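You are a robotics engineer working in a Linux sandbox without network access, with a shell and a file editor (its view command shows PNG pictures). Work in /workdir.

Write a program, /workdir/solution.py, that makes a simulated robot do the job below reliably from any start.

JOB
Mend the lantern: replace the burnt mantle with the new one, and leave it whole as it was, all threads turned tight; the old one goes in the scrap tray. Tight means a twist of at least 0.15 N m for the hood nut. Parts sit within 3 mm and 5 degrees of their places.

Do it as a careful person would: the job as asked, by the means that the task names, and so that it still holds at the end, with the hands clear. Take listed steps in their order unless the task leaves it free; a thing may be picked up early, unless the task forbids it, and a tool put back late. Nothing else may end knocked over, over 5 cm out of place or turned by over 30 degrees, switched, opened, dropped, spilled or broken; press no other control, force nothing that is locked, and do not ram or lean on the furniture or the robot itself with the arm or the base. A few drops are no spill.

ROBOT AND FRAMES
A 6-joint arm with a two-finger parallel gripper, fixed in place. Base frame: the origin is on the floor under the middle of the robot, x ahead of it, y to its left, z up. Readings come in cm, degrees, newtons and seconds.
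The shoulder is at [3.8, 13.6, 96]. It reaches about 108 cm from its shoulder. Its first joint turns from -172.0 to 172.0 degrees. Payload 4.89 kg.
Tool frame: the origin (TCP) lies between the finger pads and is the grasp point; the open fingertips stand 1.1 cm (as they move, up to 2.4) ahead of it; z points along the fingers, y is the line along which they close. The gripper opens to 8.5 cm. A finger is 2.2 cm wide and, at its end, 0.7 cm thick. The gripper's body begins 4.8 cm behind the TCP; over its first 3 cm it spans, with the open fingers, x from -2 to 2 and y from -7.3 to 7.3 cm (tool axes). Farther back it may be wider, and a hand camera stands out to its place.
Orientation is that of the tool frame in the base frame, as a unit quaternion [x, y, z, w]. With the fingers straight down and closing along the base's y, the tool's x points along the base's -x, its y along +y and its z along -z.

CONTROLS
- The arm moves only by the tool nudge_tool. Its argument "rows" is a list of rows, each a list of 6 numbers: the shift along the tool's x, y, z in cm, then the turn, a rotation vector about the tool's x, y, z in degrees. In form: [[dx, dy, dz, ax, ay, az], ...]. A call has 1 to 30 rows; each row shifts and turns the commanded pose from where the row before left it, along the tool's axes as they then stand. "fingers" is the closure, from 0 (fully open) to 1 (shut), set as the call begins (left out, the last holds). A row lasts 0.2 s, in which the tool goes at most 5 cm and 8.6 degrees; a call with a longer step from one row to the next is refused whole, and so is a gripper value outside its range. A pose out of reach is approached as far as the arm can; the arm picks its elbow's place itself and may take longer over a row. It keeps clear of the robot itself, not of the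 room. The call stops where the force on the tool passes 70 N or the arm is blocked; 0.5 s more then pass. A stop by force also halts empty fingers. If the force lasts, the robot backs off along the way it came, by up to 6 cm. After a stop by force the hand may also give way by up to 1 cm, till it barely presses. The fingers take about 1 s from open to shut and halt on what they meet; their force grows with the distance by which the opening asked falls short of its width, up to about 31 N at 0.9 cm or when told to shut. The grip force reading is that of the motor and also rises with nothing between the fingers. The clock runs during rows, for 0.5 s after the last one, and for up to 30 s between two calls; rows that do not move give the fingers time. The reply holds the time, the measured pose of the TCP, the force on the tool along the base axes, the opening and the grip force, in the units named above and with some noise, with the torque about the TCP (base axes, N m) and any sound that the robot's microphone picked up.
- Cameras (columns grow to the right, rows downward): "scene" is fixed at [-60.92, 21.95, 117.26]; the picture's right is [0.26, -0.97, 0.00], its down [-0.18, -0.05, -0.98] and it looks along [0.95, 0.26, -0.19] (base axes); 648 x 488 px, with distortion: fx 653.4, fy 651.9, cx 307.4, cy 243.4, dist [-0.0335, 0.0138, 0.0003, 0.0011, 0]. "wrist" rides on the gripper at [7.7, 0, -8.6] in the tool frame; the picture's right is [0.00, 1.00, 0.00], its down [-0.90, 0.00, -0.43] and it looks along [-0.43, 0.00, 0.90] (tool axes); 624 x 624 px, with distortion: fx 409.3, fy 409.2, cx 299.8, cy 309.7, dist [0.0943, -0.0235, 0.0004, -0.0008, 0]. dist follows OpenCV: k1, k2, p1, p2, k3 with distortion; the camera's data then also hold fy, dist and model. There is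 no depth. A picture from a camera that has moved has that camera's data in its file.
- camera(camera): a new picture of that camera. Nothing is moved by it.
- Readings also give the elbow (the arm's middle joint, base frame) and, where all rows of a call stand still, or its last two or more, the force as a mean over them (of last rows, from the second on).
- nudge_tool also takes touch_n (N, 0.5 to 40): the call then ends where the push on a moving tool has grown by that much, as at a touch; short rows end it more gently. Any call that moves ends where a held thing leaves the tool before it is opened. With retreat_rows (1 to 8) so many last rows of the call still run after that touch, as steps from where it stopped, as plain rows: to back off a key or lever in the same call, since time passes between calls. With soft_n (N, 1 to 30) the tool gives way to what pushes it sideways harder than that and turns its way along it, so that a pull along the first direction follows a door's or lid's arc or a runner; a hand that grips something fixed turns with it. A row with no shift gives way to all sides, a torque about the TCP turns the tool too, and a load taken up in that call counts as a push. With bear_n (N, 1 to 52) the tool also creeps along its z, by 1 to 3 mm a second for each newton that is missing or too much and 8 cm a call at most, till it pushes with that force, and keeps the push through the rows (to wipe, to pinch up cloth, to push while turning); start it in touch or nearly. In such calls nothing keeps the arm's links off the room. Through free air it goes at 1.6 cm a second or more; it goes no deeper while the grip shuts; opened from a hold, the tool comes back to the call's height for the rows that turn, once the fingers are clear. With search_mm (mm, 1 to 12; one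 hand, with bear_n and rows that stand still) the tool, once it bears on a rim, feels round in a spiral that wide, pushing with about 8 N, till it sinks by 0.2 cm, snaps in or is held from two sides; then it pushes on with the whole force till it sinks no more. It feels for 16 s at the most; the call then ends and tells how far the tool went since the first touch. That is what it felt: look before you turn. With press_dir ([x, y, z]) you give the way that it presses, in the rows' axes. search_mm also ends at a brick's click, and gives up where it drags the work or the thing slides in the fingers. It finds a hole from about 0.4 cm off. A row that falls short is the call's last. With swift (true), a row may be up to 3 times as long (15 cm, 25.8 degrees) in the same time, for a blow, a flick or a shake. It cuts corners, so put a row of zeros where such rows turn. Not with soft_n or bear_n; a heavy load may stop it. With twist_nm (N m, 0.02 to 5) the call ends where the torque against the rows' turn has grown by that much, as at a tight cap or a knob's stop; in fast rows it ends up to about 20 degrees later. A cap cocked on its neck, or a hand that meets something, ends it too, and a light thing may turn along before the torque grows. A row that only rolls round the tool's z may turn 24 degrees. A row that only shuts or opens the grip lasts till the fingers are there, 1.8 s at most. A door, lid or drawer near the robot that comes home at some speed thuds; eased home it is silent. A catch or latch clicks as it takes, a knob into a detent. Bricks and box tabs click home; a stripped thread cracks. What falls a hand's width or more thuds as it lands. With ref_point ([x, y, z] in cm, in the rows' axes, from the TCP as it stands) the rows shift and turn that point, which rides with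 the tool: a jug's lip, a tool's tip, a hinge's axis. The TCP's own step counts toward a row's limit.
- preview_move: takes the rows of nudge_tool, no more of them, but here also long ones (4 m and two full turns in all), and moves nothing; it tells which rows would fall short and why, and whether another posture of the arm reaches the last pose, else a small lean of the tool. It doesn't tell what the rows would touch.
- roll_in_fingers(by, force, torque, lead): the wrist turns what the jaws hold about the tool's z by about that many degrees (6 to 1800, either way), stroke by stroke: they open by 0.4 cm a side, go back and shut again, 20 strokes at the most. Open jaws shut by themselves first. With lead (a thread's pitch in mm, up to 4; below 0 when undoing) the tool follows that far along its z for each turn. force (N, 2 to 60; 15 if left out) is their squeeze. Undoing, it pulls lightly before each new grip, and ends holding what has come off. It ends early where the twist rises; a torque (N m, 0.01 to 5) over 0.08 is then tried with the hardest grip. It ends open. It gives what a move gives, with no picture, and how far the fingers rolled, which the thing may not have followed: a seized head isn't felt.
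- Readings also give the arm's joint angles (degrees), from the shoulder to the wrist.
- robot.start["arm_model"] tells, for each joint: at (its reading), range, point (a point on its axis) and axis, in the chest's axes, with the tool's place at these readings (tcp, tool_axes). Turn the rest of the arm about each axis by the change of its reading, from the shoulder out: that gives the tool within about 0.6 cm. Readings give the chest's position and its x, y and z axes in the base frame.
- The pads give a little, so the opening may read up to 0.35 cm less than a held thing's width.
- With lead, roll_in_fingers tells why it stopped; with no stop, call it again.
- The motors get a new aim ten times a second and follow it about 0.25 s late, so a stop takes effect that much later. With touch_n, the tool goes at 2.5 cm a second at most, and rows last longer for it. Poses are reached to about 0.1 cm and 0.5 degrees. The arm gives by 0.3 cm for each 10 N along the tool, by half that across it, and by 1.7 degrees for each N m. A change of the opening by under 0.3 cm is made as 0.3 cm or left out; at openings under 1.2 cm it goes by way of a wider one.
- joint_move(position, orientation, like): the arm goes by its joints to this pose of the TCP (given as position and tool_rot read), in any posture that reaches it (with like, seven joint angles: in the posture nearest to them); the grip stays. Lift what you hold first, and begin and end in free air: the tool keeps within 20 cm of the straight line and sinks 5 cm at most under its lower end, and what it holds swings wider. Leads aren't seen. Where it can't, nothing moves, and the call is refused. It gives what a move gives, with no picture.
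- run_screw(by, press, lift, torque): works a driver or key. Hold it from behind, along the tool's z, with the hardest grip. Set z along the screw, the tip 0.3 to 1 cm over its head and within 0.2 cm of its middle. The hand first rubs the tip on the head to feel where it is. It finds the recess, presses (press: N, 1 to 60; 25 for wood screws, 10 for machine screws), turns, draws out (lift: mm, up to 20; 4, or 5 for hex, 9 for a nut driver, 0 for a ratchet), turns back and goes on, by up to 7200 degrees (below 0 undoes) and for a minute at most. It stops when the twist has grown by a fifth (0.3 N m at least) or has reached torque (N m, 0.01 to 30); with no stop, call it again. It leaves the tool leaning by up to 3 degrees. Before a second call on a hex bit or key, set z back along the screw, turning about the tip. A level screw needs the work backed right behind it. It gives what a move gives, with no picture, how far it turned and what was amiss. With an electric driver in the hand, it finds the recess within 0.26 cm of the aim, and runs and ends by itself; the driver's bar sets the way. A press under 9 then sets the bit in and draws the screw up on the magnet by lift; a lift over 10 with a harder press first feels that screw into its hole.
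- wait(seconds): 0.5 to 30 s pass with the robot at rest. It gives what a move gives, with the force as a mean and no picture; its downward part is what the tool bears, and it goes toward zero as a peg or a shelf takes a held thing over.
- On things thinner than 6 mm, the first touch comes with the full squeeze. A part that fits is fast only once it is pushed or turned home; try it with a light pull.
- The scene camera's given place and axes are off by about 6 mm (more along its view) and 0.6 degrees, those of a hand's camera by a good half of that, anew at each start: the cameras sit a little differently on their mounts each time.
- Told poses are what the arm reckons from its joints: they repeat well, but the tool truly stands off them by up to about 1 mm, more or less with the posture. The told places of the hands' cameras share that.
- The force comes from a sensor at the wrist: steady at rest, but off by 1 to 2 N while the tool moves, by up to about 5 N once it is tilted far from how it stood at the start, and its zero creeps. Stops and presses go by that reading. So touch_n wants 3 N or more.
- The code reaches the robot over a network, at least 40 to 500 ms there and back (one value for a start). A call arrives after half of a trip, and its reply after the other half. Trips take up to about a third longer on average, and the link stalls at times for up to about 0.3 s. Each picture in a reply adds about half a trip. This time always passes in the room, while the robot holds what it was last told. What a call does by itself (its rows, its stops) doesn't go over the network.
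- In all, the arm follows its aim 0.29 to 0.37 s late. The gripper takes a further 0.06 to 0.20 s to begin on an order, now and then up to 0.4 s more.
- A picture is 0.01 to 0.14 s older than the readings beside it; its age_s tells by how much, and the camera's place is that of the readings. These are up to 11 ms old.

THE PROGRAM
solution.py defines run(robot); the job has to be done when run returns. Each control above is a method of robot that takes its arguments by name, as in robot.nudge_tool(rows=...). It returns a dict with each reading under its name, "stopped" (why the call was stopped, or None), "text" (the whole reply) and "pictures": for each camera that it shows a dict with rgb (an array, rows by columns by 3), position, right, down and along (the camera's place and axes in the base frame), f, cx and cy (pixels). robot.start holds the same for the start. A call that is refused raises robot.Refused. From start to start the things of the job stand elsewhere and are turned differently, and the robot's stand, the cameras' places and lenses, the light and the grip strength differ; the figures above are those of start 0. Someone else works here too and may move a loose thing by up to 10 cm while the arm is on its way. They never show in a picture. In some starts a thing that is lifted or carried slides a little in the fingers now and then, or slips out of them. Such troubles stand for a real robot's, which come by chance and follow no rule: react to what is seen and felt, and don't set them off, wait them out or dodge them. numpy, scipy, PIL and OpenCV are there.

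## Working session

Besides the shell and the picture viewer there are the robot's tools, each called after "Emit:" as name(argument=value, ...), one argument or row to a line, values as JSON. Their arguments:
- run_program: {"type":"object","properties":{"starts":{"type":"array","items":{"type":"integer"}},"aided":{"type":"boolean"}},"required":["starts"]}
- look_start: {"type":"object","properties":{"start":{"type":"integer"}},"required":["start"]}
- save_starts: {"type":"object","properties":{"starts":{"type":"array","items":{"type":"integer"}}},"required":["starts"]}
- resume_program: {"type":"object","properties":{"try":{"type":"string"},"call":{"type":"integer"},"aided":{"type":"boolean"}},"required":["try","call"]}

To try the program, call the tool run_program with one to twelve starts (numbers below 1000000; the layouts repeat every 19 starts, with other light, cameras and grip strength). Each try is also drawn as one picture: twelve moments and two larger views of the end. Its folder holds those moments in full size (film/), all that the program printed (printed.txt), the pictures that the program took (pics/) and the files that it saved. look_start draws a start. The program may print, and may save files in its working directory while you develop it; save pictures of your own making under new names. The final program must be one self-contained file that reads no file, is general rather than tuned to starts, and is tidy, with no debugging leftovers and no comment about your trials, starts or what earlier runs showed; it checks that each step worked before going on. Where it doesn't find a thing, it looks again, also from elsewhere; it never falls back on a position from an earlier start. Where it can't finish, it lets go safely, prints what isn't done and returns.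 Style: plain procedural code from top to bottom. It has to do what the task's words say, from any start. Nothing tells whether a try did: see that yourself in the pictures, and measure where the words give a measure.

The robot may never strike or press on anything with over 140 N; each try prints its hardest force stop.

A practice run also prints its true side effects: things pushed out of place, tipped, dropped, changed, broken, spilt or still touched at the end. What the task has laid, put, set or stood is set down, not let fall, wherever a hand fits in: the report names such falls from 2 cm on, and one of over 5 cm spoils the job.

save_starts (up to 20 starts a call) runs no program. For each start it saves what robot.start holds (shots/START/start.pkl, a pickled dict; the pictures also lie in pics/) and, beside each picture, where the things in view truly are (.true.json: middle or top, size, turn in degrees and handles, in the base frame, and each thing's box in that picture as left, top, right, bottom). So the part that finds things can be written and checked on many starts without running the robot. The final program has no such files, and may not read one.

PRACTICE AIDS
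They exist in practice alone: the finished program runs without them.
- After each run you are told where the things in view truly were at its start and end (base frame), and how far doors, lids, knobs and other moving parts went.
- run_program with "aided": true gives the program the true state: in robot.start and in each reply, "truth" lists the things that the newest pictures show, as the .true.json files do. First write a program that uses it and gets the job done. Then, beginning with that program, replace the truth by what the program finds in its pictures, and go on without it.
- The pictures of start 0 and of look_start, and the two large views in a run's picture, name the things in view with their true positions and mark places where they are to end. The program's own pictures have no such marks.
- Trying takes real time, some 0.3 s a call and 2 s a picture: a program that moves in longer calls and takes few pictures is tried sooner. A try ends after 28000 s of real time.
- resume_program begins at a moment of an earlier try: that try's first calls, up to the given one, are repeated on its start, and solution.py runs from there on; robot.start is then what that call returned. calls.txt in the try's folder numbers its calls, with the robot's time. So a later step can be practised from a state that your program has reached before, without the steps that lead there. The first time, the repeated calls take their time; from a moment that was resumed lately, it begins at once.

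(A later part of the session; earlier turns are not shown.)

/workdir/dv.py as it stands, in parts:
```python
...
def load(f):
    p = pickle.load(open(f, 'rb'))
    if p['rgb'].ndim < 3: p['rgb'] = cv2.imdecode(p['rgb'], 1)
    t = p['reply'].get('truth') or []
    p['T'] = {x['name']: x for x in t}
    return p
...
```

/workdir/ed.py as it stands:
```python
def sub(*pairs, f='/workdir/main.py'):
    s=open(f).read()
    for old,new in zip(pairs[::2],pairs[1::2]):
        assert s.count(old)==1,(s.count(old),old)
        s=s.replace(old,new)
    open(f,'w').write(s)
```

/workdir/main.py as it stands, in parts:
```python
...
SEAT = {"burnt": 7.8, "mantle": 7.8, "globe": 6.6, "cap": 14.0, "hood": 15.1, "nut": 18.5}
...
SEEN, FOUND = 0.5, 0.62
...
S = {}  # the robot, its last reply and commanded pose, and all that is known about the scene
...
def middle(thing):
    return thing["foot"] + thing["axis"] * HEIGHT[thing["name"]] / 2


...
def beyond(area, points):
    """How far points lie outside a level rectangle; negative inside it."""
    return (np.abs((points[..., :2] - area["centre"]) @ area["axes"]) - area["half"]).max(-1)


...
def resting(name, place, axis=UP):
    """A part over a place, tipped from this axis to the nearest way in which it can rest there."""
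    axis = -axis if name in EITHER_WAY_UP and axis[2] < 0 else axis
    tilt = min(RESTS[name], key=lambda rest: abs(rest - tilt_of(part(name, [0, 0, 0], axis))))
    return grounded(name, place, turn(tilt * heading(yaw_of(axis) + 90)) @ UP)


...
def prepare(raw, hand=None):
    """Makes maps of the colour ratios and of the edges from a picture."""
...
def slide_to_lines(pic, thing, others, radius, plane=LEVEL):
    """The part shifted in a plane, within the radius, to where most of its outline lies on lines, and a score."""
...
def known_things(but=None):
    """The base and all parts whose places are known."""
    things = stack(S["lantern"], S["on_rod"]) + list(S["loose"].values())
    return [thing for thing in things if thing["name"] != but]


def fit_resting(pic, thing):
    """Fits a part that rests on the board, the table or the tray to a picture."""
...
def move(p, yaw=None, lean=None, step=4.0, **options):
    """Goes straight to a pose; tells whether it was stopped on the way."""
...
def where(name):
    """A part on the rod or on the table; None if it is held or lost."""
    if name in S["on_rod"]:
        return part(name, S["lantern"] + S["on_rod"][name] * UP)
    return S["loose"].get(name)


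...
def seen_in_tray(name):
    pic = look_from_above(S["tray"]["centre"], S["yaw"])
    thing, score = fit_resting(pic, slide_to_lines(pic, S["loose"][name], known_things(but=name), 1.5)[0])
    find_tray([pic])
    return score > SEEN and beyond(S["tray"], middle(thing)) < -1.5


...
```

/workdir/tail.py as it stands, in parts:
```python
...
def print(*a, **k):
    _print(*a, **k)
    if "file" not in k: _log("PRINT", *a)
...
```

```bash
cd /workdir; sed -n 1010,1460p main.py
```

```text
    while tray is None:
        pic = next(wide, None)
        if pic is None:
            raise Unfinished("the scrap tray isn't to be found")
        pics = pics[-2:] + [pic]
        tray = spot_tray(pics)
    S["tray"] = tray


def find_lantern(start):
    """Finds the lantern in the scene camera, or else by looking round; gives a view from above that bears it out."""
    for yaw, ask_scene in ((None, True), (60, True), (30, False), (90, False), (0, True)):
        go([*S["p"][:2], max(S["p"][2], start[2] - 10)])
        if yaw is None:
            go(start)
        else:
            go([*(S["shoulder"] + 50 * heading(yaw))[:2], start[2]], yaw, 10)
        first = spot_lantern(prepare(S["robot"].camera(camera="scene")["pictures"]["scene"])) if ask_scene else None
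        if first is None:
            first = spot_lantern(look())
        if first is None:
            continue
        S["yaw"] = yaw_of(first - S["shoulder"])
        p = first + 34 * UP - 12 * heading(S["yaw"])
        go([*S["p"][:2], max(S["p"][2], p[2])])
        go(within_reach([*p[:2], max(p[2], start[2] - 8)], S["yaw"]), S["yaw"], 0)
        pic = look()
        second = spot_lantern(pic)
        if second is not None and np.linalg.norm(second - first) < 15:
            S["lantern"] = second
            return pic
    raise Unfinished("the lantern isn't to be found")


def align(pics):
    """Shifts the lantern's foot and the wrist camera's mount till views from several sides roughly agree."""
    _, hood, nut = stack(S["lantern"], OUTSIDE)
    misses = []
    for pic in pics:
        foot = slide_to_lines(pic, hood, [nut], 3.0)[0]["foot"] - SEAT["hood"] * UP
        things, _ = refit(pic, stack(foot, OUTSIDE), np.eye(3, 6), reaches=(20, 14, 10, 6, 4))
        misses.append(things[0]["foot"] - S["lantern"])
    ways = np.vstack([np.hstack([np.eye(3), -pic["axes"]]) for pic in pics])
    x = np.linalg.solve(ways.T @ ways + np.diag([0, 0, 0, 0.05, 0.05, 0.05]), ways.T @ np.concatenate(misses))
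    S["lantern"], S["fix"] = S["lantern"] + x[:3], np.r_[x[3:], 0, 0, 0]


def calibrate(pics):
    """Fits the wrist camera's mount and the lantern's place on the board to views from several sides."""
    def scene(v):
        things = stack(S["lantern"] + v[:2] @ LEVEL, OUTSIDE)
        return [view for pic in pics for view in views(mounted(pic, S["fix"] + v[2:]), things)]

    x, score = fit(scene, np.array([1, 1, 0.5, 0.5, 0.7, 0.5, 0.5, 0.5]), (14, 10, 6, 4, 2.5, 2))
    if score < FOUND:
        raise Mishap("the views of the lantern don't agree")
    S["lantern"], S["fix"] = S["lantern"] + x[:2] @ LEVEL, S["fix"] + x[2:]


def touch_nut(doubt):
    """The height of the nut's top, by touch; it is expected within doubt of its place."""
    go(S["lantern"] + (NUT_TOP + tip_ahead(0) + doubt) * UP, S["yaw"], 0)
    jaws(0)
    touched = feel(-2 * doubt, 0.1)
    top = tool_now()[0][2] - tip_ahead(0)
    go(S["p"] + 2 * UP)
    if not touched:
        raise Mishap("the nut isn't felt")
    return top


def survey():
    """Finds the lantern, sets the camera right on it, and finds the board, the tray and the new mantle."""
    start = S["p"]
    for aside in (0, 20, -20):
        try:
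            jaws(8.5)
            wide, pics = find_lantern(start), []
            for swing, height in ((0, 25.5), (-90, 24.5), (0, 23.5), (90, 24.5)):
                go(S["lantern"] + height * UP, S["yaw"] + aside + swing, 0)
                pics.append(look())
            align(pics)
            calibrate(pics)
            # The views can't tell a higher lantern from a lower camera; a touch can.
            rise = (touch_nut(3.0) - NUT_TOP - S["lantern"][2]) * UP
            S["lantern"], S["fix"] = S["lantern"] + rise, S["fix"] + np.r_[rise @ pics[0]["told_axes"], 0, 0, 0]
            calibrate(pics)
            break
        except Mishap as why:
            print(f"Surveying again: {why}.")
            S["fix"] = np.zeros(6)
    else:
        raise Unfinished("the lantern can't be measured")
    pics = [mounted(pic, S["fix"]) for pic in [wide] + pics]
    ring = np.array([S["lantern"] + 11 * heading(yaw) for yaw in range(0, 360, 6)])
    colours = [sample(pic["colour"], project(pic, ring[in_view(pic, ring)])) for pic in pics]
    S["wood"] = np.median(np.vstack(colours), axis=0)
    S["board"], S["board_pics"] = spot_area(pics, "board"), pics
    if S["board"] is None:
        raise Unfinished("the board isn't to be seen")
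    find_tray(pics)
    mantle = spot_part(pics[0], "mantle", SEEN)
    jaws(8.5)
    find_on_table("mantle", S["lantern"] if mantle is None else middle(mantle))


# ---------------------------------------------------------------- the nut

def stroke_to(limit):
    """The longest roll towards a limit of the wrist that is a whole number of the nut's eight flats."""
    return 45 * np.trunc((limit - wrist_angle()) / 45)


def grip_nut():
    """Shuts the fingers on two flats of the nut."""
    width = jaws(0)
    if 2.3 < width < 2.7:
        jaws(NUT_OPEN)
        roll(18 if wrist_angle() < 0 else -18)
        width = jaws(0)
    if not 1.9 < width < 2.7:
        raise Mishap("the fingers didn't shut on the nut")
    return width


def unscrew():
    """Undoes the nut stroke by stroke till it follows a light pull; ends holding it."""
    width = grip_nut()
    for n in range(17):
        before = tool_now()[0][2]
        nudge([[0, 0, -0.22, 0, 0, 0]] + [STILL] * 3)
        if tool_now()[0][2] - before > 0.13:
            return width
        nudge([[0, 0, 0.22, 0, 0, 0]])
        jaws(NUT_OPEN)
        roll(stroke_to(ROLL_LIMIT))
        width = grip_nut()
        stroke = stroke_to(-ROLL_LIMIT)
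        # Once the nut is loose, a growing twist would only turn the whole lantern.
        roll(stroke, rise=-PITCH * stroke / 360, twist_nm=0.12 if n else 1.0)
    raise Unfinished("the hood nut doesn't come off")


def screw_down():
    """Runs the nut down stroke by stroke, tightens it while pressing the lantern down, and checks its height."""
    S["held"] = None
    nudge([[0, 0, 0.06, 0, 0, 0]])
    for _ in range(14):
        stroke = stroke_to(ROLL_LIMIT)
        if roll(stroke, twist_nm=0.09):
            break
        jaws(NUT_OPEN)
        go([*S["lantern"][:2], max(S["p"][2] - PITCH * stroke / 360, S["lantern"][2] + NUT_TOP + 0.95)])
        roll(stroke_to(-ROLL_LIMIT))
        grip_nut()
    else:
        raise Mishap("the thread doesn't take")
    for _ in range(4):
        jaws(NUT_OPEN)
        go([*S["lantern"][:2], S["lantern"][2] + NUT_TOP + 1.1])
        roll(stroke_to(-60))
        grip_nut()
        slack = nudge([[0, 0, 0.1, 0, 0, 0]] * 4 + [STILL] * 2)["wrist_torque"][2]
        twist = 0
        while twist < TIGHT and wrist_angle() < 60:
            roll(3)
            twist = S["reply"]["wrist_torque"][2] - min(max(slack, -0.03), 0.03)
        if twist >= TIGHT:
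            break
    jaws(NUT_OPEN)
    S["on_rod"]["nut"] = SEAT["nut"]
    rise_clear()
    if twist < TIGHT:
        raise Mishap("it doesn't get tight")
    proud = touch_nut(1.0) - S["lantern"][2] - NUT_TOP
    if proud > 0.2:
        raise Mishap(f"it is tight {proud:.1f} cm over its place")
    print(f"The nut is tight with {twist:.2f} N m, {proud:+.2f} cm from its first height.")


# ---------------------------------------------------------------- picking and placing

def pick(name, hold):
    """Grips a part, measuring it on the way down, and lifts it clear."""
    thing, on_rod, (yaw, lean, width, _) = where(name), name in S["on_rod"], hold
    p = grip_place(thing, *hold)
    travel([p[0], p[1], 0], yaw, lean)
    jaws(width + SPARE)
    if not on_rod:
        hover = max(middle(thing)[2] + extent(thing, UP) + 2, S["lantern"][2] + 6) + hang(p)
        go([p[0], p[1], hover], step=2.0)
    p = grip_place(measure(name, 2.0), *hold)
    go([p[0], p[1], S["p"][2]])
    if feel(p[2] - S["p"][2], 0.5, touch=5):
        raise Mishap("the fingers met something on the way down")
    thing = measure(name, 0.6)
    go(grip_place(thing, *hold), step=0.3)
    settle()
    if name == "nut" and on_rod:
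        got = unscrew()
        thing = part(name, tool_now()[0] + thing["foot"] - grip_place(thing, *hold))
    else:
        asked = 0 if GRIP[name]["hard"] else width - 0.55
        got = jaws(asked)
        if not max(asked + 0.25, 0.55 * width) < got < width + 0.45:
            raise Mishap("the fingers didn't shut on it")
    across = S["R"][:, 1]
    take_as_held(shifted(thing, np.r_[across * (across @ (tool_now()[0] - middle(thing))), 0, 0, 0]), got)
    forget(name)
    if on_rod and feel(clear_height(S["p"], thing) - S["p"][2], 0.5, touch=8):
        release()
        raise Mishap("it sticks on the rod")
    rise_clear()


def release():
    width, S["held"] = S["held"]["width"], None
    jaws(width + SPARE)


def set_down(place, yaw, lean):
    """Sets the held part down on the board or in the tray by touch, and sees that it is there."""
    thing, p = place_for_held(place, yaw, lean)
    travel([p[0], p[1], 0], yaw, lean)
    go(p + 9.5 * UP, step=2.0)
    if feel(-8.2, 0.5) or not feel(-2.0, 0.12):
        S["blocked"].append((*place[:2], 3.0, S["lantern"][2] + 8))
        raise Mishap("it doesn't come to rest where it should")
    release()
    go(p + (extent(thing, UP) + 7) * UP, step=1.5)
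    S["loose"][thing["name"]] = thing
    measure(thing["name"], 1.5)


def park(yaws=None, lean=None):
    """Sets the held part down at a free place on the board."""
    rise_clear()
    yaw_now, lean_now = yaw_and_lean()
    lean = lean_now if lean is None else lean
    place, yaw = free_place(yaws or [yaw_now] + easy_yaws(), lean)
    set_down(place, yaw, lean)


def seen_in_tray(name):
    pic = look_from_above(S["tray"]["centre"], S["yaw"])
    thing, score = fit_resting(pic, slide_to_lines(pic, S["loose"][name], known_things(but=name), 1.5)[0])
    find_tray([pic])
    return score > SEEN and beyond(S["tray"], middle(thing)) < -1.5


def put_in_tray():
    """Looks where the tray is now, sets the held part down in it, and sees that it is inside."""
    name, (yaw, lean) = S["held"]["name"], yaw_and_lean()
    find_tray([look_from_above(S["tray"]["centre"], yaw)])
    set_down(S["tray"]["centre"], yaw, lean)
    if not seen_in_tray(name):
        raise Mishap("it isn't in the tray")


def put_on_rod():
    """Lines the held part up with the rod and lowers it by touch, feeling round a little where it catches."""
    name, (yaw, lean) = S["held"]["name"], yaw_and_lean()
    seat = SEAT[name] + THREAD * (name == "nut")

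    def height():
        return held_part(*tool_now())["foot"][2] - S["lantern"][2]

    travel(S["lantern"] - held_part(np.zeros(3), S["R"])["foot"], yaw, lean)
    for aside in FEELERS:
        pic = look()
        if not measure_lantern(pic):
            raise Mishap("the lantern isn't where it was")
        measure_held(pic)
        thing = held_part(*tool_now())
        if np.linalg.norm((thing["foot"] - S["lantern"])[:2]) > 1.5:
            travel(S["lantern"] - held_part(np.zeros(3), S["R"])["foot"], yaw, lean)
            continue
        tilt = np.degrees(np.arctan2(thing["axis"] @ heading(yaw), thing["axis"][2]))
        if abs(tilt) > 8 or (abs(tilt) > 3 and name == "nut"):
            raise Mishap("it has turned in the fingers")
        if abs(tilt) > 2:
            lean += tilt
        clear = thing["foot"][2] - S["lantern"][2] > HEIGHT["base"] - 0.1
        foot = [*S["lantern"][:2], thing["foot"][2]] + down(yaw) @ [*aside, 0] * (1.0 if clear else 0.5)
        if clear:
            foot[2] = max(foot[2], S["lantern"][2] + HEIGHT["base"] + 0.3)
        go(foot - held_part(np.zeros(3), down(yaw, lean))["foot"], yaw, lean, step=0.5)
        settle()
        # The lightest touch counts at the rod's tip; further down the rod rubs in the part's holes.
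        touched, tip = False, HEIGHT["base"]
        for level, step, touch in ((tip - 0.8, 0.15, 3), (tip - HEIGHT[name] - 1.4, 0.15, 6), (seat + 1.0, 0.5, 6),
                                   (seat - 0.5, 0.12, 5)):
            level = max(level, seat - 0.5)
            if not touched and height() > level + 0.1:
                touched = feel(level - height(), step, touch)
        if not touched:
            raise Mishap("it doesn't come to rest on the lantern")
        if height() < seat + (0.2 if name == "nut" else 0.35):
            break
        go(S["p"] + 0.4 * UP, step=0.2)
    else:
        raise Mishap("it doesn't go onto the rod")
    if name == "nut":
        return screw_down()
    release()
    rise_clear()
    pic = look()
    if not measure_lantern(pic, [name]) or spot_on_rod(pic, name, [seat]) != seat:
        raise Mishap("it isn't seen in its place")
    S["on_rod"][name] = seat


def righting_holds(thing):
    """Holds with which a part that isn't upright can be turned towards it, each with the lean to set it down."""
    tilt, holds = tilt_of(thing), {}
    swing = min(tilt, 90)
    for yaw, _, width, _ in holds_on(thing, [0]):
        ahead = thing["axis"] @ heading(yaw)
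        if abs(thing["axis"] @ heading(yaw + 90)) > 0.1:
            continue
        for side, lean, after in ((-1, swing, 0), (1, -swing, 0), (-1, 33, 33 - swing), (1, 33 - swing, 33)):
            if side * ahead > 0 or tilt > (90 if thing["name"] in EITHER_WAY_UP else 180) - UPRIGHT:
                offset = side * max(tips_below(after) + 0.2 - extent(thing, -side * heading(yaw)), 0)
                holds[yaw, lean, width, offset] = after
    return holds


def shove(name):
    """Pushes a part that the open fingers can't get round to a freer place, gently and with the shut ones."""
    thing, others = where(name), obstacles(but=[name])
    best, most, run_up = None, RADIUS[name], 1.0 + 1.2 * extent(thing, UP)
    for lean, yaw, side in ((lean, yaw, side) for lean in (0, 20) for yaw in easy_yaws() for side in (-90, 90)):
        way = heading(yaw + side)
        pad, goal = middle(thing) - (extent(thing, -way) + run_up) * way, middle(thing) + 6 * way
        pad[2] = S["lantern"][2] + 0.3 + tips_below(lean)
        start = pad - (tip_ahead(0) - PAD) * down(yaw, lean)[:, 2]
        gap = min(gaps_to(others, goal).min(), -beyond(S["board"], goal))
        if gap > most and all(room_for(thing, start + k * way, yaw, lean, -SPARE) > -0.2 for k in range(0, 9, 2)):
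            best, most = (start, way, yaw, lean), gap + 0.2
    if best is None:
        raise Unfinished(f"{TITLE[name]} can't be reached")
    start, way, yaw, lean = best
    travel(start, yaw, lean)
    jaws(0)
    if feel(start[2] - S["p"][2], 0.5, touch=5):
        raise Mishap("the fingers met something on the way down")
    move(start + 8 * way, step=0.4, touch_n=4)
    go(S["p"] - 0.5 * way)
    rise_clear()
    forget(name)


def rearrange(name):
    """Stands a part up that lies, or else moves it to where it is easier to get at."""
    thing = where(name)
    if name in S["on_rod"]:
        raise Unfinished(f"{TITLE[name]} can't be reached on the rod")
    holds = righting_holds(thing) if tilt_of(thing) > UPRIGHT else {}
    hold = roomiest(holds, [thing], 0.5)
    if hold is not None:
        pick(name, hold)
        return park(easy_yaws(), holds[hold])
    hold = roomiest(holds_on(thing, ANY_LEAN, (0, -0.6, 0.6)), [thing], -0.3)
    if hold is None:
        return shove(name)
    pick(name, hold)
    park(sorted(easy_yaws(), key=lambda yaw: round(down(yaw, hold[1]) @ S["held"]["axis"] @ heading(S["yaw"]), 2)))


def direct_hold(name, goal):
    """A hold with which a part can go straight from where it is to the goal; or None."""
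    thing = where(name)
    if goal == "tray":
        leans = GRIP[name]["leans"] if name in S["on_rod"] else ANY_LEAN
        return roomiest(holds_on(thing, leans), [thing, resting(name, S["tray"]["centre"], thing["axis"])], 0.1)
    if tilt_of(thing) > UPRIGHT:
        return None
    ends = [thing] + [part(name, S["lantern"] + SEAT[name] * UP)] * (goal == "rod")
    return roomiest(holds_on(thing, GRIP[name]["leans"]), ends, 0.4)


def bring(name, goal):
    """Takes a part from wherever it is to the board, the tray or the rod, and starts over when a step fails."""
    for swing in RETRY_SWINGS:
        S["swing"] = swing
        try:
            if S["held"] and goal == "rod":
                park()
            if not S["held"] and where(name) is None:
                find(name)
                seated = name != "nut" and S["on_rod"].get(name) == SEAT[name]
                if {"rod": seated, "tray": beyond(S["tray"], middle(where(name))) < -1.5}.get(goal):
                    print(f"{S['reply']['clock']:.0f} s: {TITLE[name]} is found in its place.")
                    return
            if not S["held"]:
                hold = direct_hold(name, goal)
                if hold is None:
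                    rearrange(name)
                    continue
                pick(name, hold)
            {"board": park, "tray": put_in_tray, "rod": put_on_rod}[goal]()
            print(f"{S['reply']['clock']:.0f} s: {TITLE[name]} is {'in' if goal == 'tray' else 'on'} the {goal}.")
            return
        except Mishap as why:
            print(f"{S['reply']['clock']:.0f} s: starting over with {TITLE[name]}: {why}.")
            if not S["held"]:
                forget(name)
                nudge([STILL] * 10)
                jaws(max(GRIP[name]["width"] + SPARE, S["reply"]["gripper_width"]))
    raise Unfinished(f"{TITLE[name]} didn't get to the {goal}")


def let_go_and_withdraw():
    """Sets down what is still held, and takes the hand up and back."""
    for _ in range(3):
        try:
            if S["held"]:
                park()
            if S["lantern"] is not None:
                rise_clear()
                go(S["p"] + 6 * UP - 10 * heading(S["yaw"]))
            return
        except (Mishap, Unfinished, S["robot"].Refused) as why:
            print(f"While letting go: {why}.")


def run(robot):
    start = robot.start
    arm = {key: np.array(value, float) for key, value in start["arm_model"].items()}
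    arm["chest"], arm["chest axes"] = np.array(start["chest position"]), np.array(start["chest axes"]).T
    S.update(robot=robot, reply=start, arm=arm, fix=np.zeros(6), held=None, lantern=None, tray=None, loose={}, swing=0,
             blocked=[], on_rod={name: SEAT[name] for name in ("burnt", "globe", "cap", "hood", "nut")})
    S["p"], S["R"] = tool_now()
    S["shoulder"] = arm_at(arm["at"])[0][0]
    steps = [(name, "board") for name in ("nut", "hood", "cap", "globe")] + [("burnt", "tray")]
    steps += [(name, "rod") for name in ("mantle", "globe", "cap", "hood", "nut")]
    try:
        survey()
        while steps:
            bring(*steps[0])
            steps.pop(0)
        print("The lantern is mended.")
    except (Mishap, Unfinished, robot.Refused) as why:
        print(f"Stopped: {why}. Not done: " + ", ".join(f"{TITLE[name]} to the {goal}" for name, goal in steps) + ".")
    let_go_and_withdraw()
```

```bash
cd /workdir; cp main.py main_v039b.py; cat ed.py; python - <<'EOF'
from ed import sub
sub("move(start + 8 * way, step=0.4, touch_n=4)", "move(start + 8 * way, step=0.4, touch_n=7)")
sub("return score > SEEN and beyond(S[\"tray\"], middle(thing)) < -1.5", "return score > SEEN and beyond(S[\"tray\"], middle(thing)) < -0.8")
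sub('''def bring(name, goal):''', '''def in_place(name, goal):
    """Whether a part that was lost and is found again needs no more handling."""
    if goal == "tray":
        return name in S["loose"] and seen_in_tray(name)
    return goal == "rod" and name != "nut" and S["on_rod"].get(name) == SEAT[name]


def bring(name, goal):''')
sub('''                seated = name != "nut" and S["on_rod"].get(name) == SEAT[name]
                if {"rod": seated, "tray": beyond(S["tray"], middle(where(name))) < -1.5}.get(goal):
''', '''                if in_place(name, goal):
''')
EOF
diff main_v039b.py main.py; awk 'length>120' main.py; python -m pyflakes main.py 2>/dev/null; cp main.py solution.py; python -c "import solution"
```

```text
def sub(*pairs, f='/workdir/main.py'):
    s=open(f).read()
    for old,new in zip(pairs[::2],pairs[1::2]):
        assert s.count(old)==1,(s.count(old),old)
        s=s.replace(old,new)
    open(f,'w').write(s)
1257c1257
<     return score > SEEN and beyond(S["tray"], middle(thing)) < -1.5
---
>     return score > SEEN and beyond(S["tray"], middle(thing)) < -0.8
1356c1356
<     move(start + 8 * way, step=0.4, touch_n=4)
---
>     move(start + 8 * way, step=0.4, touch_n=7)
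1390a1391,1397
> def in_place(name, goal):
>     """Whether a part that was lost and is found again needs no more handling."""
>     if goal == "tray":
>         return name in S["loose"] and seen_in_tray(name)
>     return goal == "rod" and name != "nut" and S["on_rod"].get(name) == SEAT[name]
> 
> 
1400,1401c1407
<                 seated = name != "nut" and S["on_rod"].get(name) == SEAT[name]
<                 if {"rod": seated, "tray": beyond(S["tray"], middle(where(name))) < -1.5}.get(goal):
---
>                 if in_place(name, goal):
```

```bash
cd /workdir; cat > t50.py <<'EOF'
import pickle, numpy as np, glob
import main as m
st=pickle.load(open(sorted(glob.glob('shots/*/start.pkl'))[0],'rb'))
from scipy.spatial.transform import Rotation as Rot
pic=m.prepare(st['pictures']['wrist'],(np.array(st['position']),Rot.from_quat(st['tool_rot']).as_matrix(),8.5))
m.S.update(lantern=np.array([40,70,73.5]),on_rod={},loose={},tray=None,board={'centre':np.array([40,70.]),'axes':np.eye(2),'half':np.array([40,20.])})
for axis in ([0,0,1],[1,0,0]):
    t=m.resting('burnt',np.array([-60,70.,0]),np.array(axis,float))
    g=m.slide_to_lines(pic,t,m.known_things(),1.5)
    print(g, m.fit_resting(pic,g[0]))
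EOF
OMP_NUM_THREADS=1 python t50.py
```

```text
({'name': 'burnt', 'foot': array([-61.5,  68.5,  72. ]), 'axis': array([0., 0., 1.])}, np.float64(0.0)) ({'name': 'burnt', 'foot': array([-61.5,  68.5,  72. ]), 'axis': array([0., 0., 1.])}, np.float64(0.0))
({'name': 'burnt', 'foot': array([-63.85,  68.5 ,  73.52]), 'axis': array([ 1.000000e+00, -6.123234e-17,  6.123234e-17])}, np.float64(0.0)) ({'name': 'burnt', 'foot': array([-63.85,  68.5 ,  73.52]), 'axis': array([ 1.000000e+00, -6.123234e-17,  6.123234e-17])}, np.float64(0.0))
```

Emit:
run_program(
  starts=[310,311,312,313,314,315,316,317,318,319],
)

```text
start 310: the program ran to its end; ended at 745 s after 387 calls; force stops 0; side effects: none; picture: runs/047_start310/film.png
truly, at the start (base frame, cm): new mantle middle [35.1, 52.2, 75.8], turned 96.0 degrees; glass globe middle [43.0, 63.5, 84.1], turned 0.0 degrees; lantern hood middle [43.0, 63.5, 90.3], turned 0.0 degrees; hood nut middle [43.0, 63.5, 92.8], turned 0.0 degrees; burnt mantle middle [43.0, 63.5, 83.6], turned 0.0 degrees; scrap top [65.0, 58.5, 73.9], turned 0.0 degrees
truly, at the end (base frame, cm): new mantle middle [43.0, 63.6, 83.6], turned 96.0 degrees; glass globe middle [43.1, 63.5, 84.1], turned 0.0 degrees; heat cap middle [43.0, 63.5, 88.6], turned -8.0 degrees; lantern hood middle [43.0, 63.6, 90.3], turned 0.0 degrees; hood nut middle [43.0, 63.5, 92.8], turned 102.0 degrees; burnt mantle middle [65.1, 58.5, 76.2], turned -1.0 degrees; scrap top [65.0, 58.5, 73.9], turned 0.0 degrees; lantern base middle [43.0, 63.5, 83.3], turned 0.0 degrees; mending board middle [43.0, 63.5, 72.7], turned 0.0 degrees; scrap tray middle [65.0, 58.5, 75.0], turned 0.0 degrees
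215 s: the hood nut is on the board.
246 s: the hood is on the board.
282 s: the heat cap is on the board.
324 s: the globe is on the board.
375 s: the burnt mantle is in the tray.
421 s: the new mantle is on the rod.
476 s: the globe is on the rod.
518 s: the heat cap is on the rod.
524 s: starting over with the hood: it isn't where it was.
594 s: the hood is on the rod.
The nut is tight with 0.31 N m, +0.03 cm from its first height.
744 s: the hood nut is on the rod.
The lantern is mended.

start 311: the program ran to its end; ended at 680 s after 378 calls; force stops 0; side effects: none; picture: runs/047_start311/film.png
truly, at the start (base frame, cm): new mantle middle [22.6, 68.6, 75.8], turned 68.0 degrees; glass globe middle [48.0, 68.5, 84.1], turned 0.0 degrees; lantern hood middle [48.0, 68.5, 90.3], turned 0.0 degrees; hood nut middle [48.0, 68.5, 92.8], turned 0.0 degrees; burnt mantle middle [48.0, 68.5, 83.6], turned 0.0 degrees; scrap top [70.0, 63.5, 73.9], turned 0.0 degrees
truly, at the end (base frame, cm): new mantle middle [47.9, 68.5, 83.6], turned 67.0 degrees; glass globe middle [47.9, 68.5, 84.1], turned -1.0 degrees; lantern hood middle [47.9, 68.5, 90.3], turned -1.0 degrees; hood nut middle [47.9, 68.4, 92.8], turned 98.0 degrees; burnt mantle middle [70.1, 63.6, 76.2], turned 0.0 degrees; scrap top [70.0, 63.5, 73.9], turned 0.0 degrees; lantern base middle [47.9, 68.4, 83.3], turned -1.0 degrees; mending board middle [48.0, 68.5, 72.7], turned 0.0 degrees; scrap tray middle [70.0, 63.5, 75.0], turned 0.0 degrees
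208 s: the hood nut is on the board.
237 s: the hood is on the board.
270 s: the heat cap is on the board.
308 s: the globe is on the board.
356 s: the burnt mantle is in the tray.
426 s: the new mantle is on the rod.
470 s: the globe is on the rod.
508 s: the heat cap is on the rod.
539 s: the hood is on the rod.
The nut is tight with 0.32 N m, -0.01 cm from its first height.
679 s: the hood nut is on the rod.
The lantern is mended.

start 312: the program ran to its end; ended at 715 s after 344 calls; force stops 0; side effects: none; picture: runs/047_start312/film.png
truly, at the start (base frame, cm): new mantle middle [31.1, 61.8, 75.8], turned 133.0 degrees; glass globe middle [43.0, 58.5, 84.1], turned 0.0 degrees; lantern hood middle [43.0, 58.5, 90.3], turned 0.0 degrees; hood nut middle [43.0, 58.5, 92.8], turned 0.0 degrees; burnt mantle middle [43.0, 58.5, 83.6], turned 0.0 degrees; scrap top [65.0, 53.5, 73.9], turned 0.0 degrees
truly, at the end (base frame, cm): new mantle middle [43.0, 58.4, 83.6], turned 132.0 degrees; glass globe middle [43.0, 58.4, 84.1], turned 1.0 degrees; lantern hood middle [43.1, 58.5, 90.3], turned 4.0 degrees; burnt mantle middle [65.1, 53.5, 76.2], turned 0.0 degrees; scrap top [65.0, 53.5, 73.9], turned 0.0 degrees; lantern base middle [43.0, 58.4, 83.3], turned 0.0 degrees; mending board middle [43.0, 58.5, 72.7], turned 0.0 degrees; scrap tray middle [65.0, 53.5, 75.0], turned 0.0 degrees
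219 s: the hood nut is on the board.
254 s: the hood is on the board.
291 s: the heat cap is on the board.
331 s: the globe is on the board.
384 s: the burnt mantle is in the tray.
432 s: the new mantle is on the rod.
485 s: the globe is on the rod.
525 s: the heat cap is on the rod.
563 s: the hood is on the rod.
The nut is tight with 0.29 N m, -0.01 cm from its first height.
714 s: the hood nut is on the rod.
The lantern is mended.

start 313: the program ran to its end; ended at 775 s after 349 calls; force stops 0; side effects: none; picture: runs/047_start313/film.png
truly, at the start (base frame, cm): new mantle middle [9.5, 67.7, 75.8], turned 92.0 degrees; glass globe middle [38.0, 73.5, 84.1], turned 0.0 degrees; heat cap middle [38.0, 73.5, 88.6], turned 0.0 degrees; lantern hood middle [38.0, 73.5, 90.3], turned 0.0 degrees; hood nut middle [38.0, 73.5, 92.8], turned 0.0 degrees; burnt mantle middle [38.0, 73.5, 83.6], turned 0.0 degrees; scrap top [60.0, 68.5, 73.9], turned 0.0 degrees
truly, at the end (base frame, cm): new mantle middle [37.9, 73.4, 83.6], turned 92.0 degrees; glass globe middle [38.0, 73.5, 84.1], turned 0.0 degrees; heat cap middle [37.9, 73.4, 88.6], turned -2.0 degrees; lantern hood middle [38.0, 73.5, 90.3], turned -1.0 degrees; hood nut middle [38.0, 73.5, 92.8], turned 111.0 degrees; burnt mantle middle [60.2, 68.6, 76.2], turned -1.0 degrees; scrap top [60.0, 68.5, 73.9], turned 0.0 degrees; lantern base middle [38.0, 73.5, 83.3], turned 0.0 degrees; mending board middle [38.0, 73.5, 72.7], turned 0.0 degrees; scrap tray middle [60.0, 68.5, 75.0], turned 0.0 degrees
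238 s: the hood nut is on the board.
278 s: the hood is on the board.
316 s: the heat cap is on the board.
362 s: the globe is on the board.
416 s: the burnt mantle is in the tray.
470 s: the new mantle is on the rod.
528 s: the globe is on the rod.
571 s: the heat cap is on the rod.
614 s: the hood is on the rod.
The nut is tight with 0.28 N m, -0.01 cm from its first height.
773 s: the hood nut is on the rod.
The lantern is mended.

start 314: the program ran to its end; ended at 731 s after 349 calls; force stops 0; side effects: none; picture: runs/047_start314/film.png
truly, at the start (base frame, cm): new mantle middle [19.2, 83.1, 75.8], turned -40.0 degrees; glass globe middle [33.0, 78.5, 84.1], turned 0.0 degrees; lantern hood middle [33.0, 78.5, 90.3], turned 0.0 degrees; hood nut middle [33.0, 78.5, 92.8], turned 0.0 degrees; burnt mantle middle [33.0, 78.5, 83.6], turned 0.0 degrees; scrap top [55.0, 73.5, 73.9], turned 0.0 degrees
truly, at the end (base frame, cm): new mantle middle [33.0, 78.4, 83.6], turned -40.0 degrees; glass globe middle [32.9, 78.5, 84.1], turned -1.0 degrees; lantern hood middle [32.9, 78.5, 90.3], turned -2.0 degrees; hood nut middle [32.9, 78.5, 92.8], turned 112.0 degrees; burnt mantle middle [54.9, 73.5, 76.2], turned 0.0 degrees; scrap top [55.0, 73.5, 73.9], turned 0.0 degrees; lantern base middle [32.9, 78.5, 83.3], turned -1.0 degrees; mending board middle [33.0, 78.5, 72.7], turned 0.0 degrees; scrap tray middle [55.0, 73.5, 75.0], turned 0.0 degrees
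220 s: the hood nut is on the board.
257 s: the hood is on the board.
294 s: the heat cap is on the board.
335 s: the globe is on the board.
387 s: the burnt mantle is in the tray.
439 s: the new mantle is on the rod.
491 s: the globe is on the rod.
533 s: the heat cap is on the rod.
574 s: the hood is on the rod.
The nut is tight with 0.30 N m, -0.03 cm from its first height.
730 s: the hood nut is on the rod.
The lantern is mended.

start 315: the program ran to its end; ended at 823 s after 433 calls; force stops 0; side effects: none; picture: runs/047_start315/film.png
truly, at the start (base frame, cm): new mantle middle [17.7, 53.9, 75.8], turned -120.0 degrees; glass globe middle [43.0, 58.5, 84.1], turned 0.0 degrees; lantern hood middle [43.0, 58.5, 90.3], turned 0.0 degrees; hood nut middle [43.0, 58.5, 92.8], turned 0.0 degrees; burnt mantle middle [43.0, 58.5, 83.6], turned 0.0 degrees; scrap top [65.0, 53.5, 73.9], turned 0.0 degrees; lantern base middle [43.0, 58.5, 83.3], turned 0.0 degrees; mending board middle [43.0, 58.5, 72.7], turned 0.0 degrees
truly, at the end (base frame, cm): new mantle middle [43.1, 58.5, 83.6], turned -122.0 degrees; glass globe middle [43.0, 58.3, 84.1], turned -1.0 degrees; lantern hood middle [43.0, 58.4, 90.3], turned 2.0 degrees; hood nut middle [43.0, 58.4, 92.8], turned 99.0 degrees; burnt mantle middle [65.0, 53.5, 76.2], turned 0.0 degrees; scrap top [65.0, 53.5, 73.9], turned 0.0 degrees; lantern base middle [43.0, 58.4, 83.3], turned -1.0 degrees; mending board middle [43.0, 58.5, 72.7], turned 0.0 degrees; scrap tray middle [65.0, 53.5, 75.0], turned 0.0 degrees
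203 s: starting over with the hood nut: it slipped out of the fingers.
247 s: starting over with the hood nut: it isn't where it was.
312 s: the hood nut is on the board.
342 s: the hood is on the board.
375 s: the heat cap is on the board.
414 s: the globe is on the board.
461 s: the burnt mantle is in the tray.
510 s: the new mantle is on the rod.
561 s: the globe is on the rod.
598 s: the heat cap is on the rod.
616 s: starting over with the hood: it slipped out of the fingers.
684 s: the hood is on the rod.
The nut is tight with 0.29 N m, -0.00 cm from its first height.
821 s: the hood nut is on the rod.
The lantern is mended.

start 316: the program ran to its end; ended at 708 s after 349 calls; force stops 0; side effects: none; picture: runs/047_start316/film.png
truly, at the start (base frame, cm): new mantle middle [8.2, 58.4, 75.8], turned -115.0 degrees; glass globe middle [33.0, 68.5, 84.1], turned 0.0 degrees; heat cap middle [33.0, 68.5, 88.6], turned 0.0 degrees; lantern hood middle [33.0, 68.5, 90.3], turned 0.0 degrees; hood nut middle [33.0, 68.5, 92.8], turned 0.0 degrees; burnt mantle middle [33.0, 68.5, 83.6], turned 0.0 degrees; scrap top [55.0, 63.5, 73.9], turned 0.0 degrees
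truly, at the end (base frame, cm): new mantle middle [33.0, 68.4, 83.6], turned -116.0 degrees; glass globe middle [33.0, 68.4, 84.1], turned 0.0 degrees; heat cap middle [32.9, 68.4, 88.6], turned -1.0 degrees; lantern hood middle [33.0, 68.4, 90.3], turned 0.0 degrees; hood nut middle [33.0, 68.5, 92.8], turned 107.0 degrees; burnt mantle middle [55.3, 63.5, 76.2], turned 0.0 degrees; scrap top [55.0, 63.5, 73.9], turned 0.0 degrees; lantern base middle [33.0, 68.5, 83.3], turned 0.0 degrees; mending board middle [33.0, 68.5, 72.7], turned 0.0 degrees; scrap tray middle [55.0, 63.5, 75.0], turned 0.0 degrees
225 s: the hood nut is on the board.
261 s: the hood is on the board.
295 s: the heat cap is on the board.
332 s: the globe is on the board.
382 s: the burnt mantle is in the tray.
428 s: the new mantle is on the rod.
476 s: the globe is on the rod.
513 s: the heat cap is on the rod.
550 s: the hood is on the rod.
The nut is tight with 0.33 N m, +0.02 cm from its first height.
707 s: the hood nut is on the rod.
The lantern is mended.

start 317: the program ran to its end; ended at 801 s after 389 calls; force stops 0; side effects: none; picture: runs/047_start317/film.png
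truly, at the start (base frame, cm): new mantle middle [12.0, 74.8, 75.8], turned 130.0 degrees; glass globe middle [28.0, 68.5, 84.1], turned 0.0 degrees; heat cap middle [28.0, 68.5, 88.6], turned 0.0 degrees; lantern hood middle [28.0, 68.5, 90.3], turned 0.0 degrees; hood nut middle [28.0, 68.5, 92.8], turned 0.0 degrees; burnt mantle middle [28.0, 68.5, 83.6], turned 0.0 degrees; scrap top [50.0, 63.5, 73.9], turned 0.0 degrees
truly, at the end (base frame, cm): new mantle middle [28.1, 68.5, 83.6], turned 130.0 degrees; glass globe middle [28.0, 68.4, 84.1], turned 0.0 degrees; heat cap middle [28.0, 68.5, 88.6], turned 4.0 degrees; lantern hood middle [27.9, 68.5, 90.3], turned -1.0 degrees; hood nut middle [28.0, 68.5, 92.8], turned 112.0 degrees; burnt mantle middle [50.0, 63.6, 76.2], turned 0.0 degrees; scrap top [50.0, 63.5, 73.9], turned 0.0 degrees; lantern base middle [28.0, 68.5, 83.3], turned 0.0 degrees; mending board middle [28.0, 68.5, 72.7], turned 0.0 degrees; scrap tray middle [50.0, 63.5, 75.0], turned 0.0 degrees
218 s: the hood nut is on the board.
254 s: the hood is on the board.
292 s: the heat cap is on the board.
333 s: the globe is on the board.
383 s: the burnt mantle is in the tray.
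440 s: the new mantle is on the rod.
492 s: the globe is on the rod.
503 s: starting over with the heat cap: it isn't where it was.
604 s: the heat cap is on the rod.
646 s: the hood is on the rod.
The nut is tight with 0.31 N m, +0.03 cm from its first height.
799 s: the hood nut is on the rod.
The lantern is mended.

start 318: the program ran to its end; ended at 732 s after 335 calls; force stops 0; side effects: none; picture: runs/047_start318/film.png
truly, at the start (base frame, cm): new mantle middle [11.2, 59.5, 75.8], turned -78.0 degrees; glass globe middle [33.0, 58.5, 84.1], turned 0.0 degrees; lantern hood middle [33.0, 58.5, 90.3], turned 0.0 degrees; hood nut middle [33.0, 58.5, 92.8], turned 0.0 degrees; burnt mantle middle [33.0, 58.5, 83.6], turned 0.0 degrees; scrap top [55.0, 53.5, 73.9], turned 0.0 degrees; lantern base middle [33.0, 58.5, 83.3], turned 0.0 degrees
truly, at the end (base frame, cm): new mantle middle [32.9, 58.5, 83.6], turned -78.0 degrees; glass globe middle [32.9, 58.6, 84.1], turned 0.0 degrees; lantern hood middle [33.0, 58.5, 90.3], turned 0.0 degrees; hood nut middle [32.9, 58.5, 92.8], turned -118.0 degrees; burnt mantle middle [54.9, 53.6, 76.2], turned 0.0 degrees; scrap top [55.0, 53.5, 73.9], turned 0.0 degrees; lantern base middle [32.9, 58.5, 83.3], turned 0.0 degrees; mending board middle [33.0, 58.5, 72.7], turned 0.0 degrees; scrap tray middle [55.0, 53.5, 75.0], turned 0.0 degrees
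208 s: the hood nut is on the board.
247 s: the hood is on the board.
284 s: the heat cap is on the board.
328 s: the globe is on the board.
379 s: the burnt mantle is in the tray.
432 s: the new mantle is on the rod.
487 s: the globe is on the rod.
533 s: the heat cap is on the rod.
571 s: the hood is on the rod.
The nut is tight with 0.32 N m, +0.01 cm from its first height.
731 s: the hood nut is on the rod.
The lantern is mended.

start 319: the program ran to its end; ended at 736 s after 383 calls; force stops 0; side effects: none; picture: runs/047_start319/film.png
truly, at the start (base frame, cm): new mantle middle [34.5, 61.9, 75.8], turned -171.0 degrees; glass globe middle [48.0, 63.5, 84.1], turned 0.0 degrees; lantern hood middle [48.0, 63.5, 90.3], turned 0.0 degrees; hood nut middle [48.0, 63.5, 92.8], turned 0.0 degrees; burnt mantle middle [48.0, 63.5, 83.6], turned 0.0 degrees; scrap top [70.0, 58.5, 73.9], turned 0.0 degrees
truly, at the end (base frame, cm): new mantle middle [47.9, 63.5, 83.6], turned -172.0 degrees; glass globe middle [48.0, 63.5, 84.1], turned -1.0 degrees; lantern hood middle [47.9, 63.4, 90.3], turned 15.0 degrees; hood nut middle [47.9, 63.5, 92.8], turned 149.0 degrees; burnt mantle middle [69.9, 58.5, 76.2], turned -13.0 degrees; scrap top [70.0, 58.5, 73.9], turned 0.0 degrees; lantern base middle [47.9, 63.5, 83.3], turned -1.0 degrees; mending board middle [48.0, 63.5, 72.7], turned 0.0 degrees; scrap tray middle [70.0, 58.5, 75.0], turned 0.0 degrees
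207 s: the hood nut is on the board.
248 s: the hood is on the board.
281 s: the heat cap is on the board.
322 s: the globe is on the board.
370 s: the burnt mantle is in the tray.
417 s: the new mantle is on the rod.
464 s: the globe is on the rod.
501 s: the heat cap is on the rod.
522 s: starting over with the hood: it slipped out of the fingers.
588 s: the hood is on the rod.
The nut is tight with 0.28 N m, +0.00 cm from its first height.
735 s: the hood nut is on the rod.
The lantern is mended.
```

View /workdir/runs/047_start312/film.png

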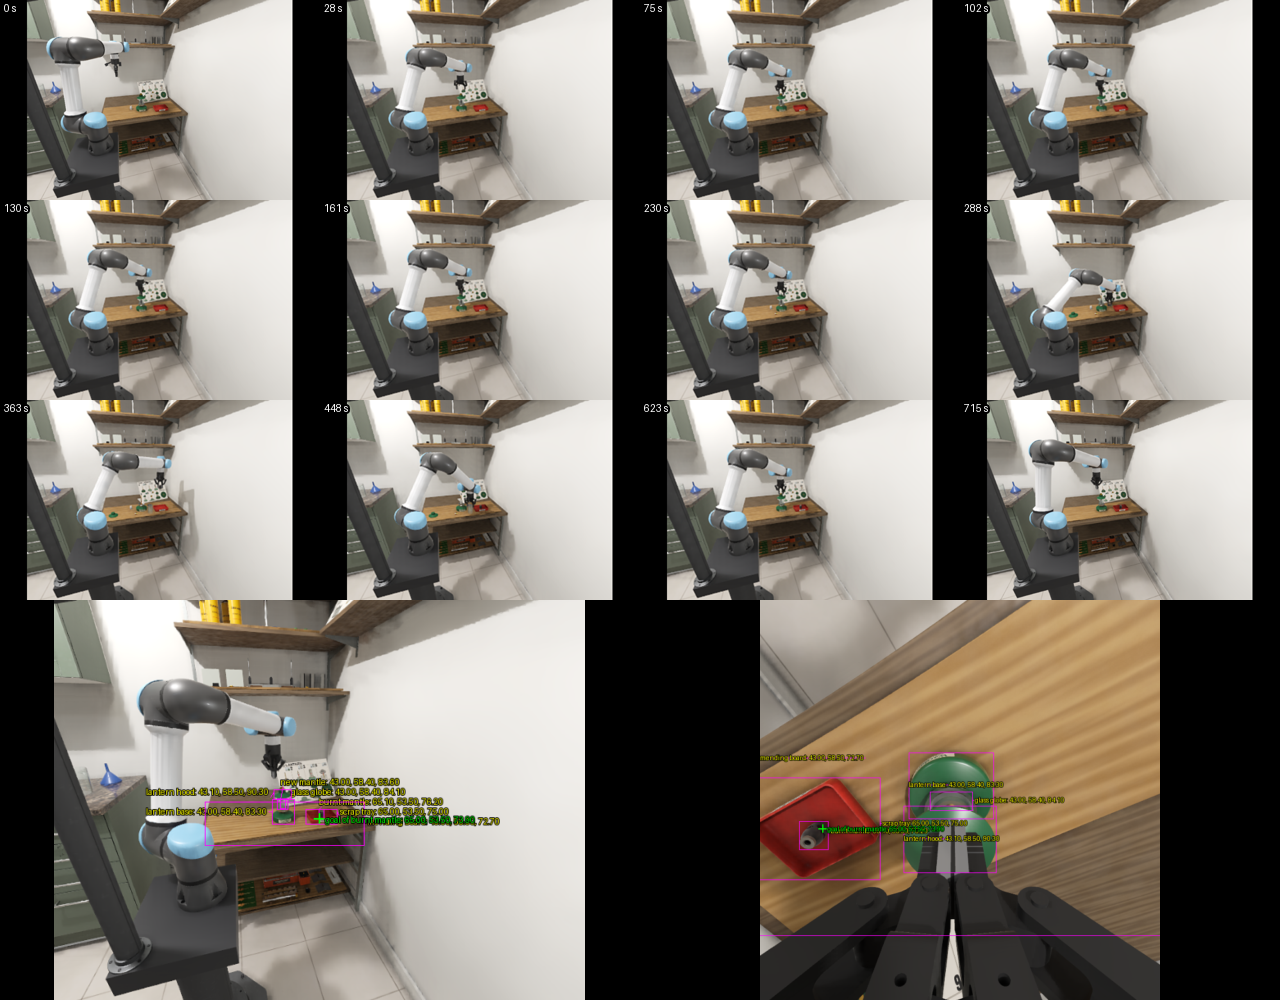

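View /workdir/runs/047_start315/film.png

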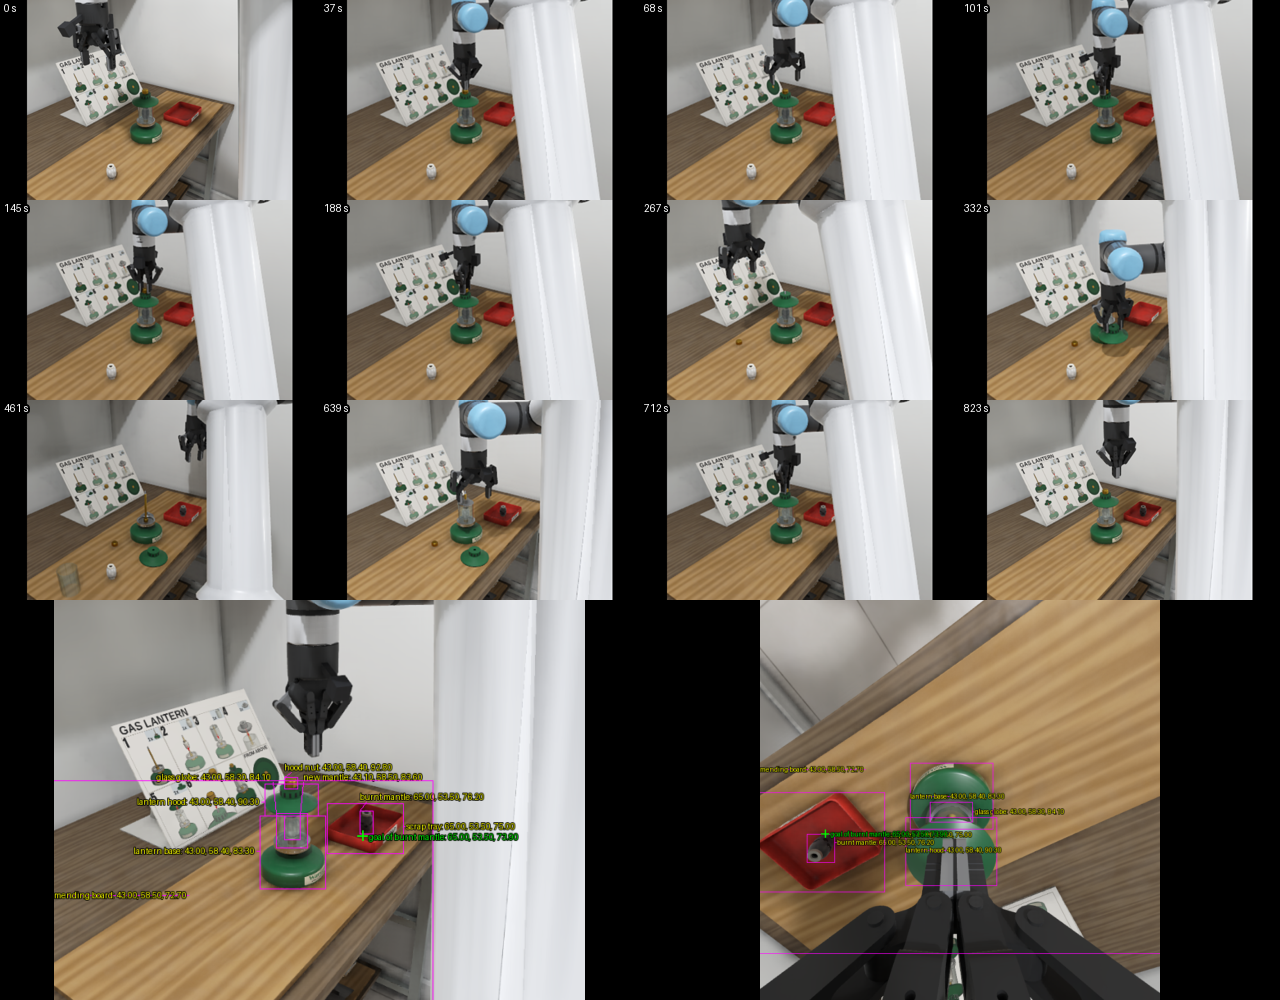

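```bash
cd /workdir; ls runs/047_start312 runs/047_start312/film; ls runs/047_start312/pics | tail -8; tail -30 runs/047_start312/calls.txt | cut -c1-220
```

```text
runs/047_start312:
calls.txt
film
film.png
pics
printed.txt
solution.py

runs/047_start312/film:
00_0s.png
01_28s.png
02_75s.png
03_102s.png
04_130s.png
05_161s.png
06_230s.png
07_288s.png
08_363s.png
09_448s.png
10_623s.png
11_715s.png
318_wrist.json
318_wrist.png
322_wrist.json
322_wrist.png
325_wrist.json
325_wrist.png
330_wrist.json
330_wrist.png
315 656.0 s nudge_tool
316 657.7 s nudge_tool
317 662.3 s nudge_tool
318 664.5 s nudge_tool
319 665.6 s nudge_tool
320 669.5 s nudge_tool
321 671.0 s nudge_tool
322 678.0 s nudge_tool
323 680.4 s nudge_tool
324 681.5 s nudge_tool
325 685.2 s nudge_tool
326 686.7 s nudge_tool
327 689.1 s nudge_tool
328 690.6 s nudge_tool
329 691.8 s nudge_tool
330 693.0 s nudge_tool
331 694.8 s nudge_tool
332 696.9 s nudge_tool
333 698.0 s nudge_tool
334 699.1 s nudge_tool
335 700.2 s nudge_tool
336 701.3 s nudge_tool
337 702.4 s nudge_tool
338 704.4 s nudge_tool
339 705.7 s nudge_tool
340 707.2 s nudge_tool
341 708.9 s nudge_tool
342 712.6 s nudge_tool
343 713.7 s nudge_tool
344 715.2 s nudge_tool
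```

```bash
cd /workdir; python - <<'EOF'
from PIL import Image
a=Image.open('runs/047_start312/film/11_715s.png'); print(a.size)
b=Image.open('runs/047_start312/film/00_0s.png')
w,h=a.size
box=(int(w*0.36),int(h*0.38),int(w*0.56),int(h*0.62))
c=Image.open('runs/047_start312/pics/330_wrist.png').convert('RGB')
m=Image.new('RGB',(1800,600))
m.paste(b.crop(box).resize((600,600),Image.LANCZOS),(0,0)); m.paste(a.crop(box).resize((600,600),Image.LANCZOS),(600,0)); m.paste(c.resize((600,600)),(1200,0))
m.save('pics/m.png')
EOF
```

```text
(640, 400)
```

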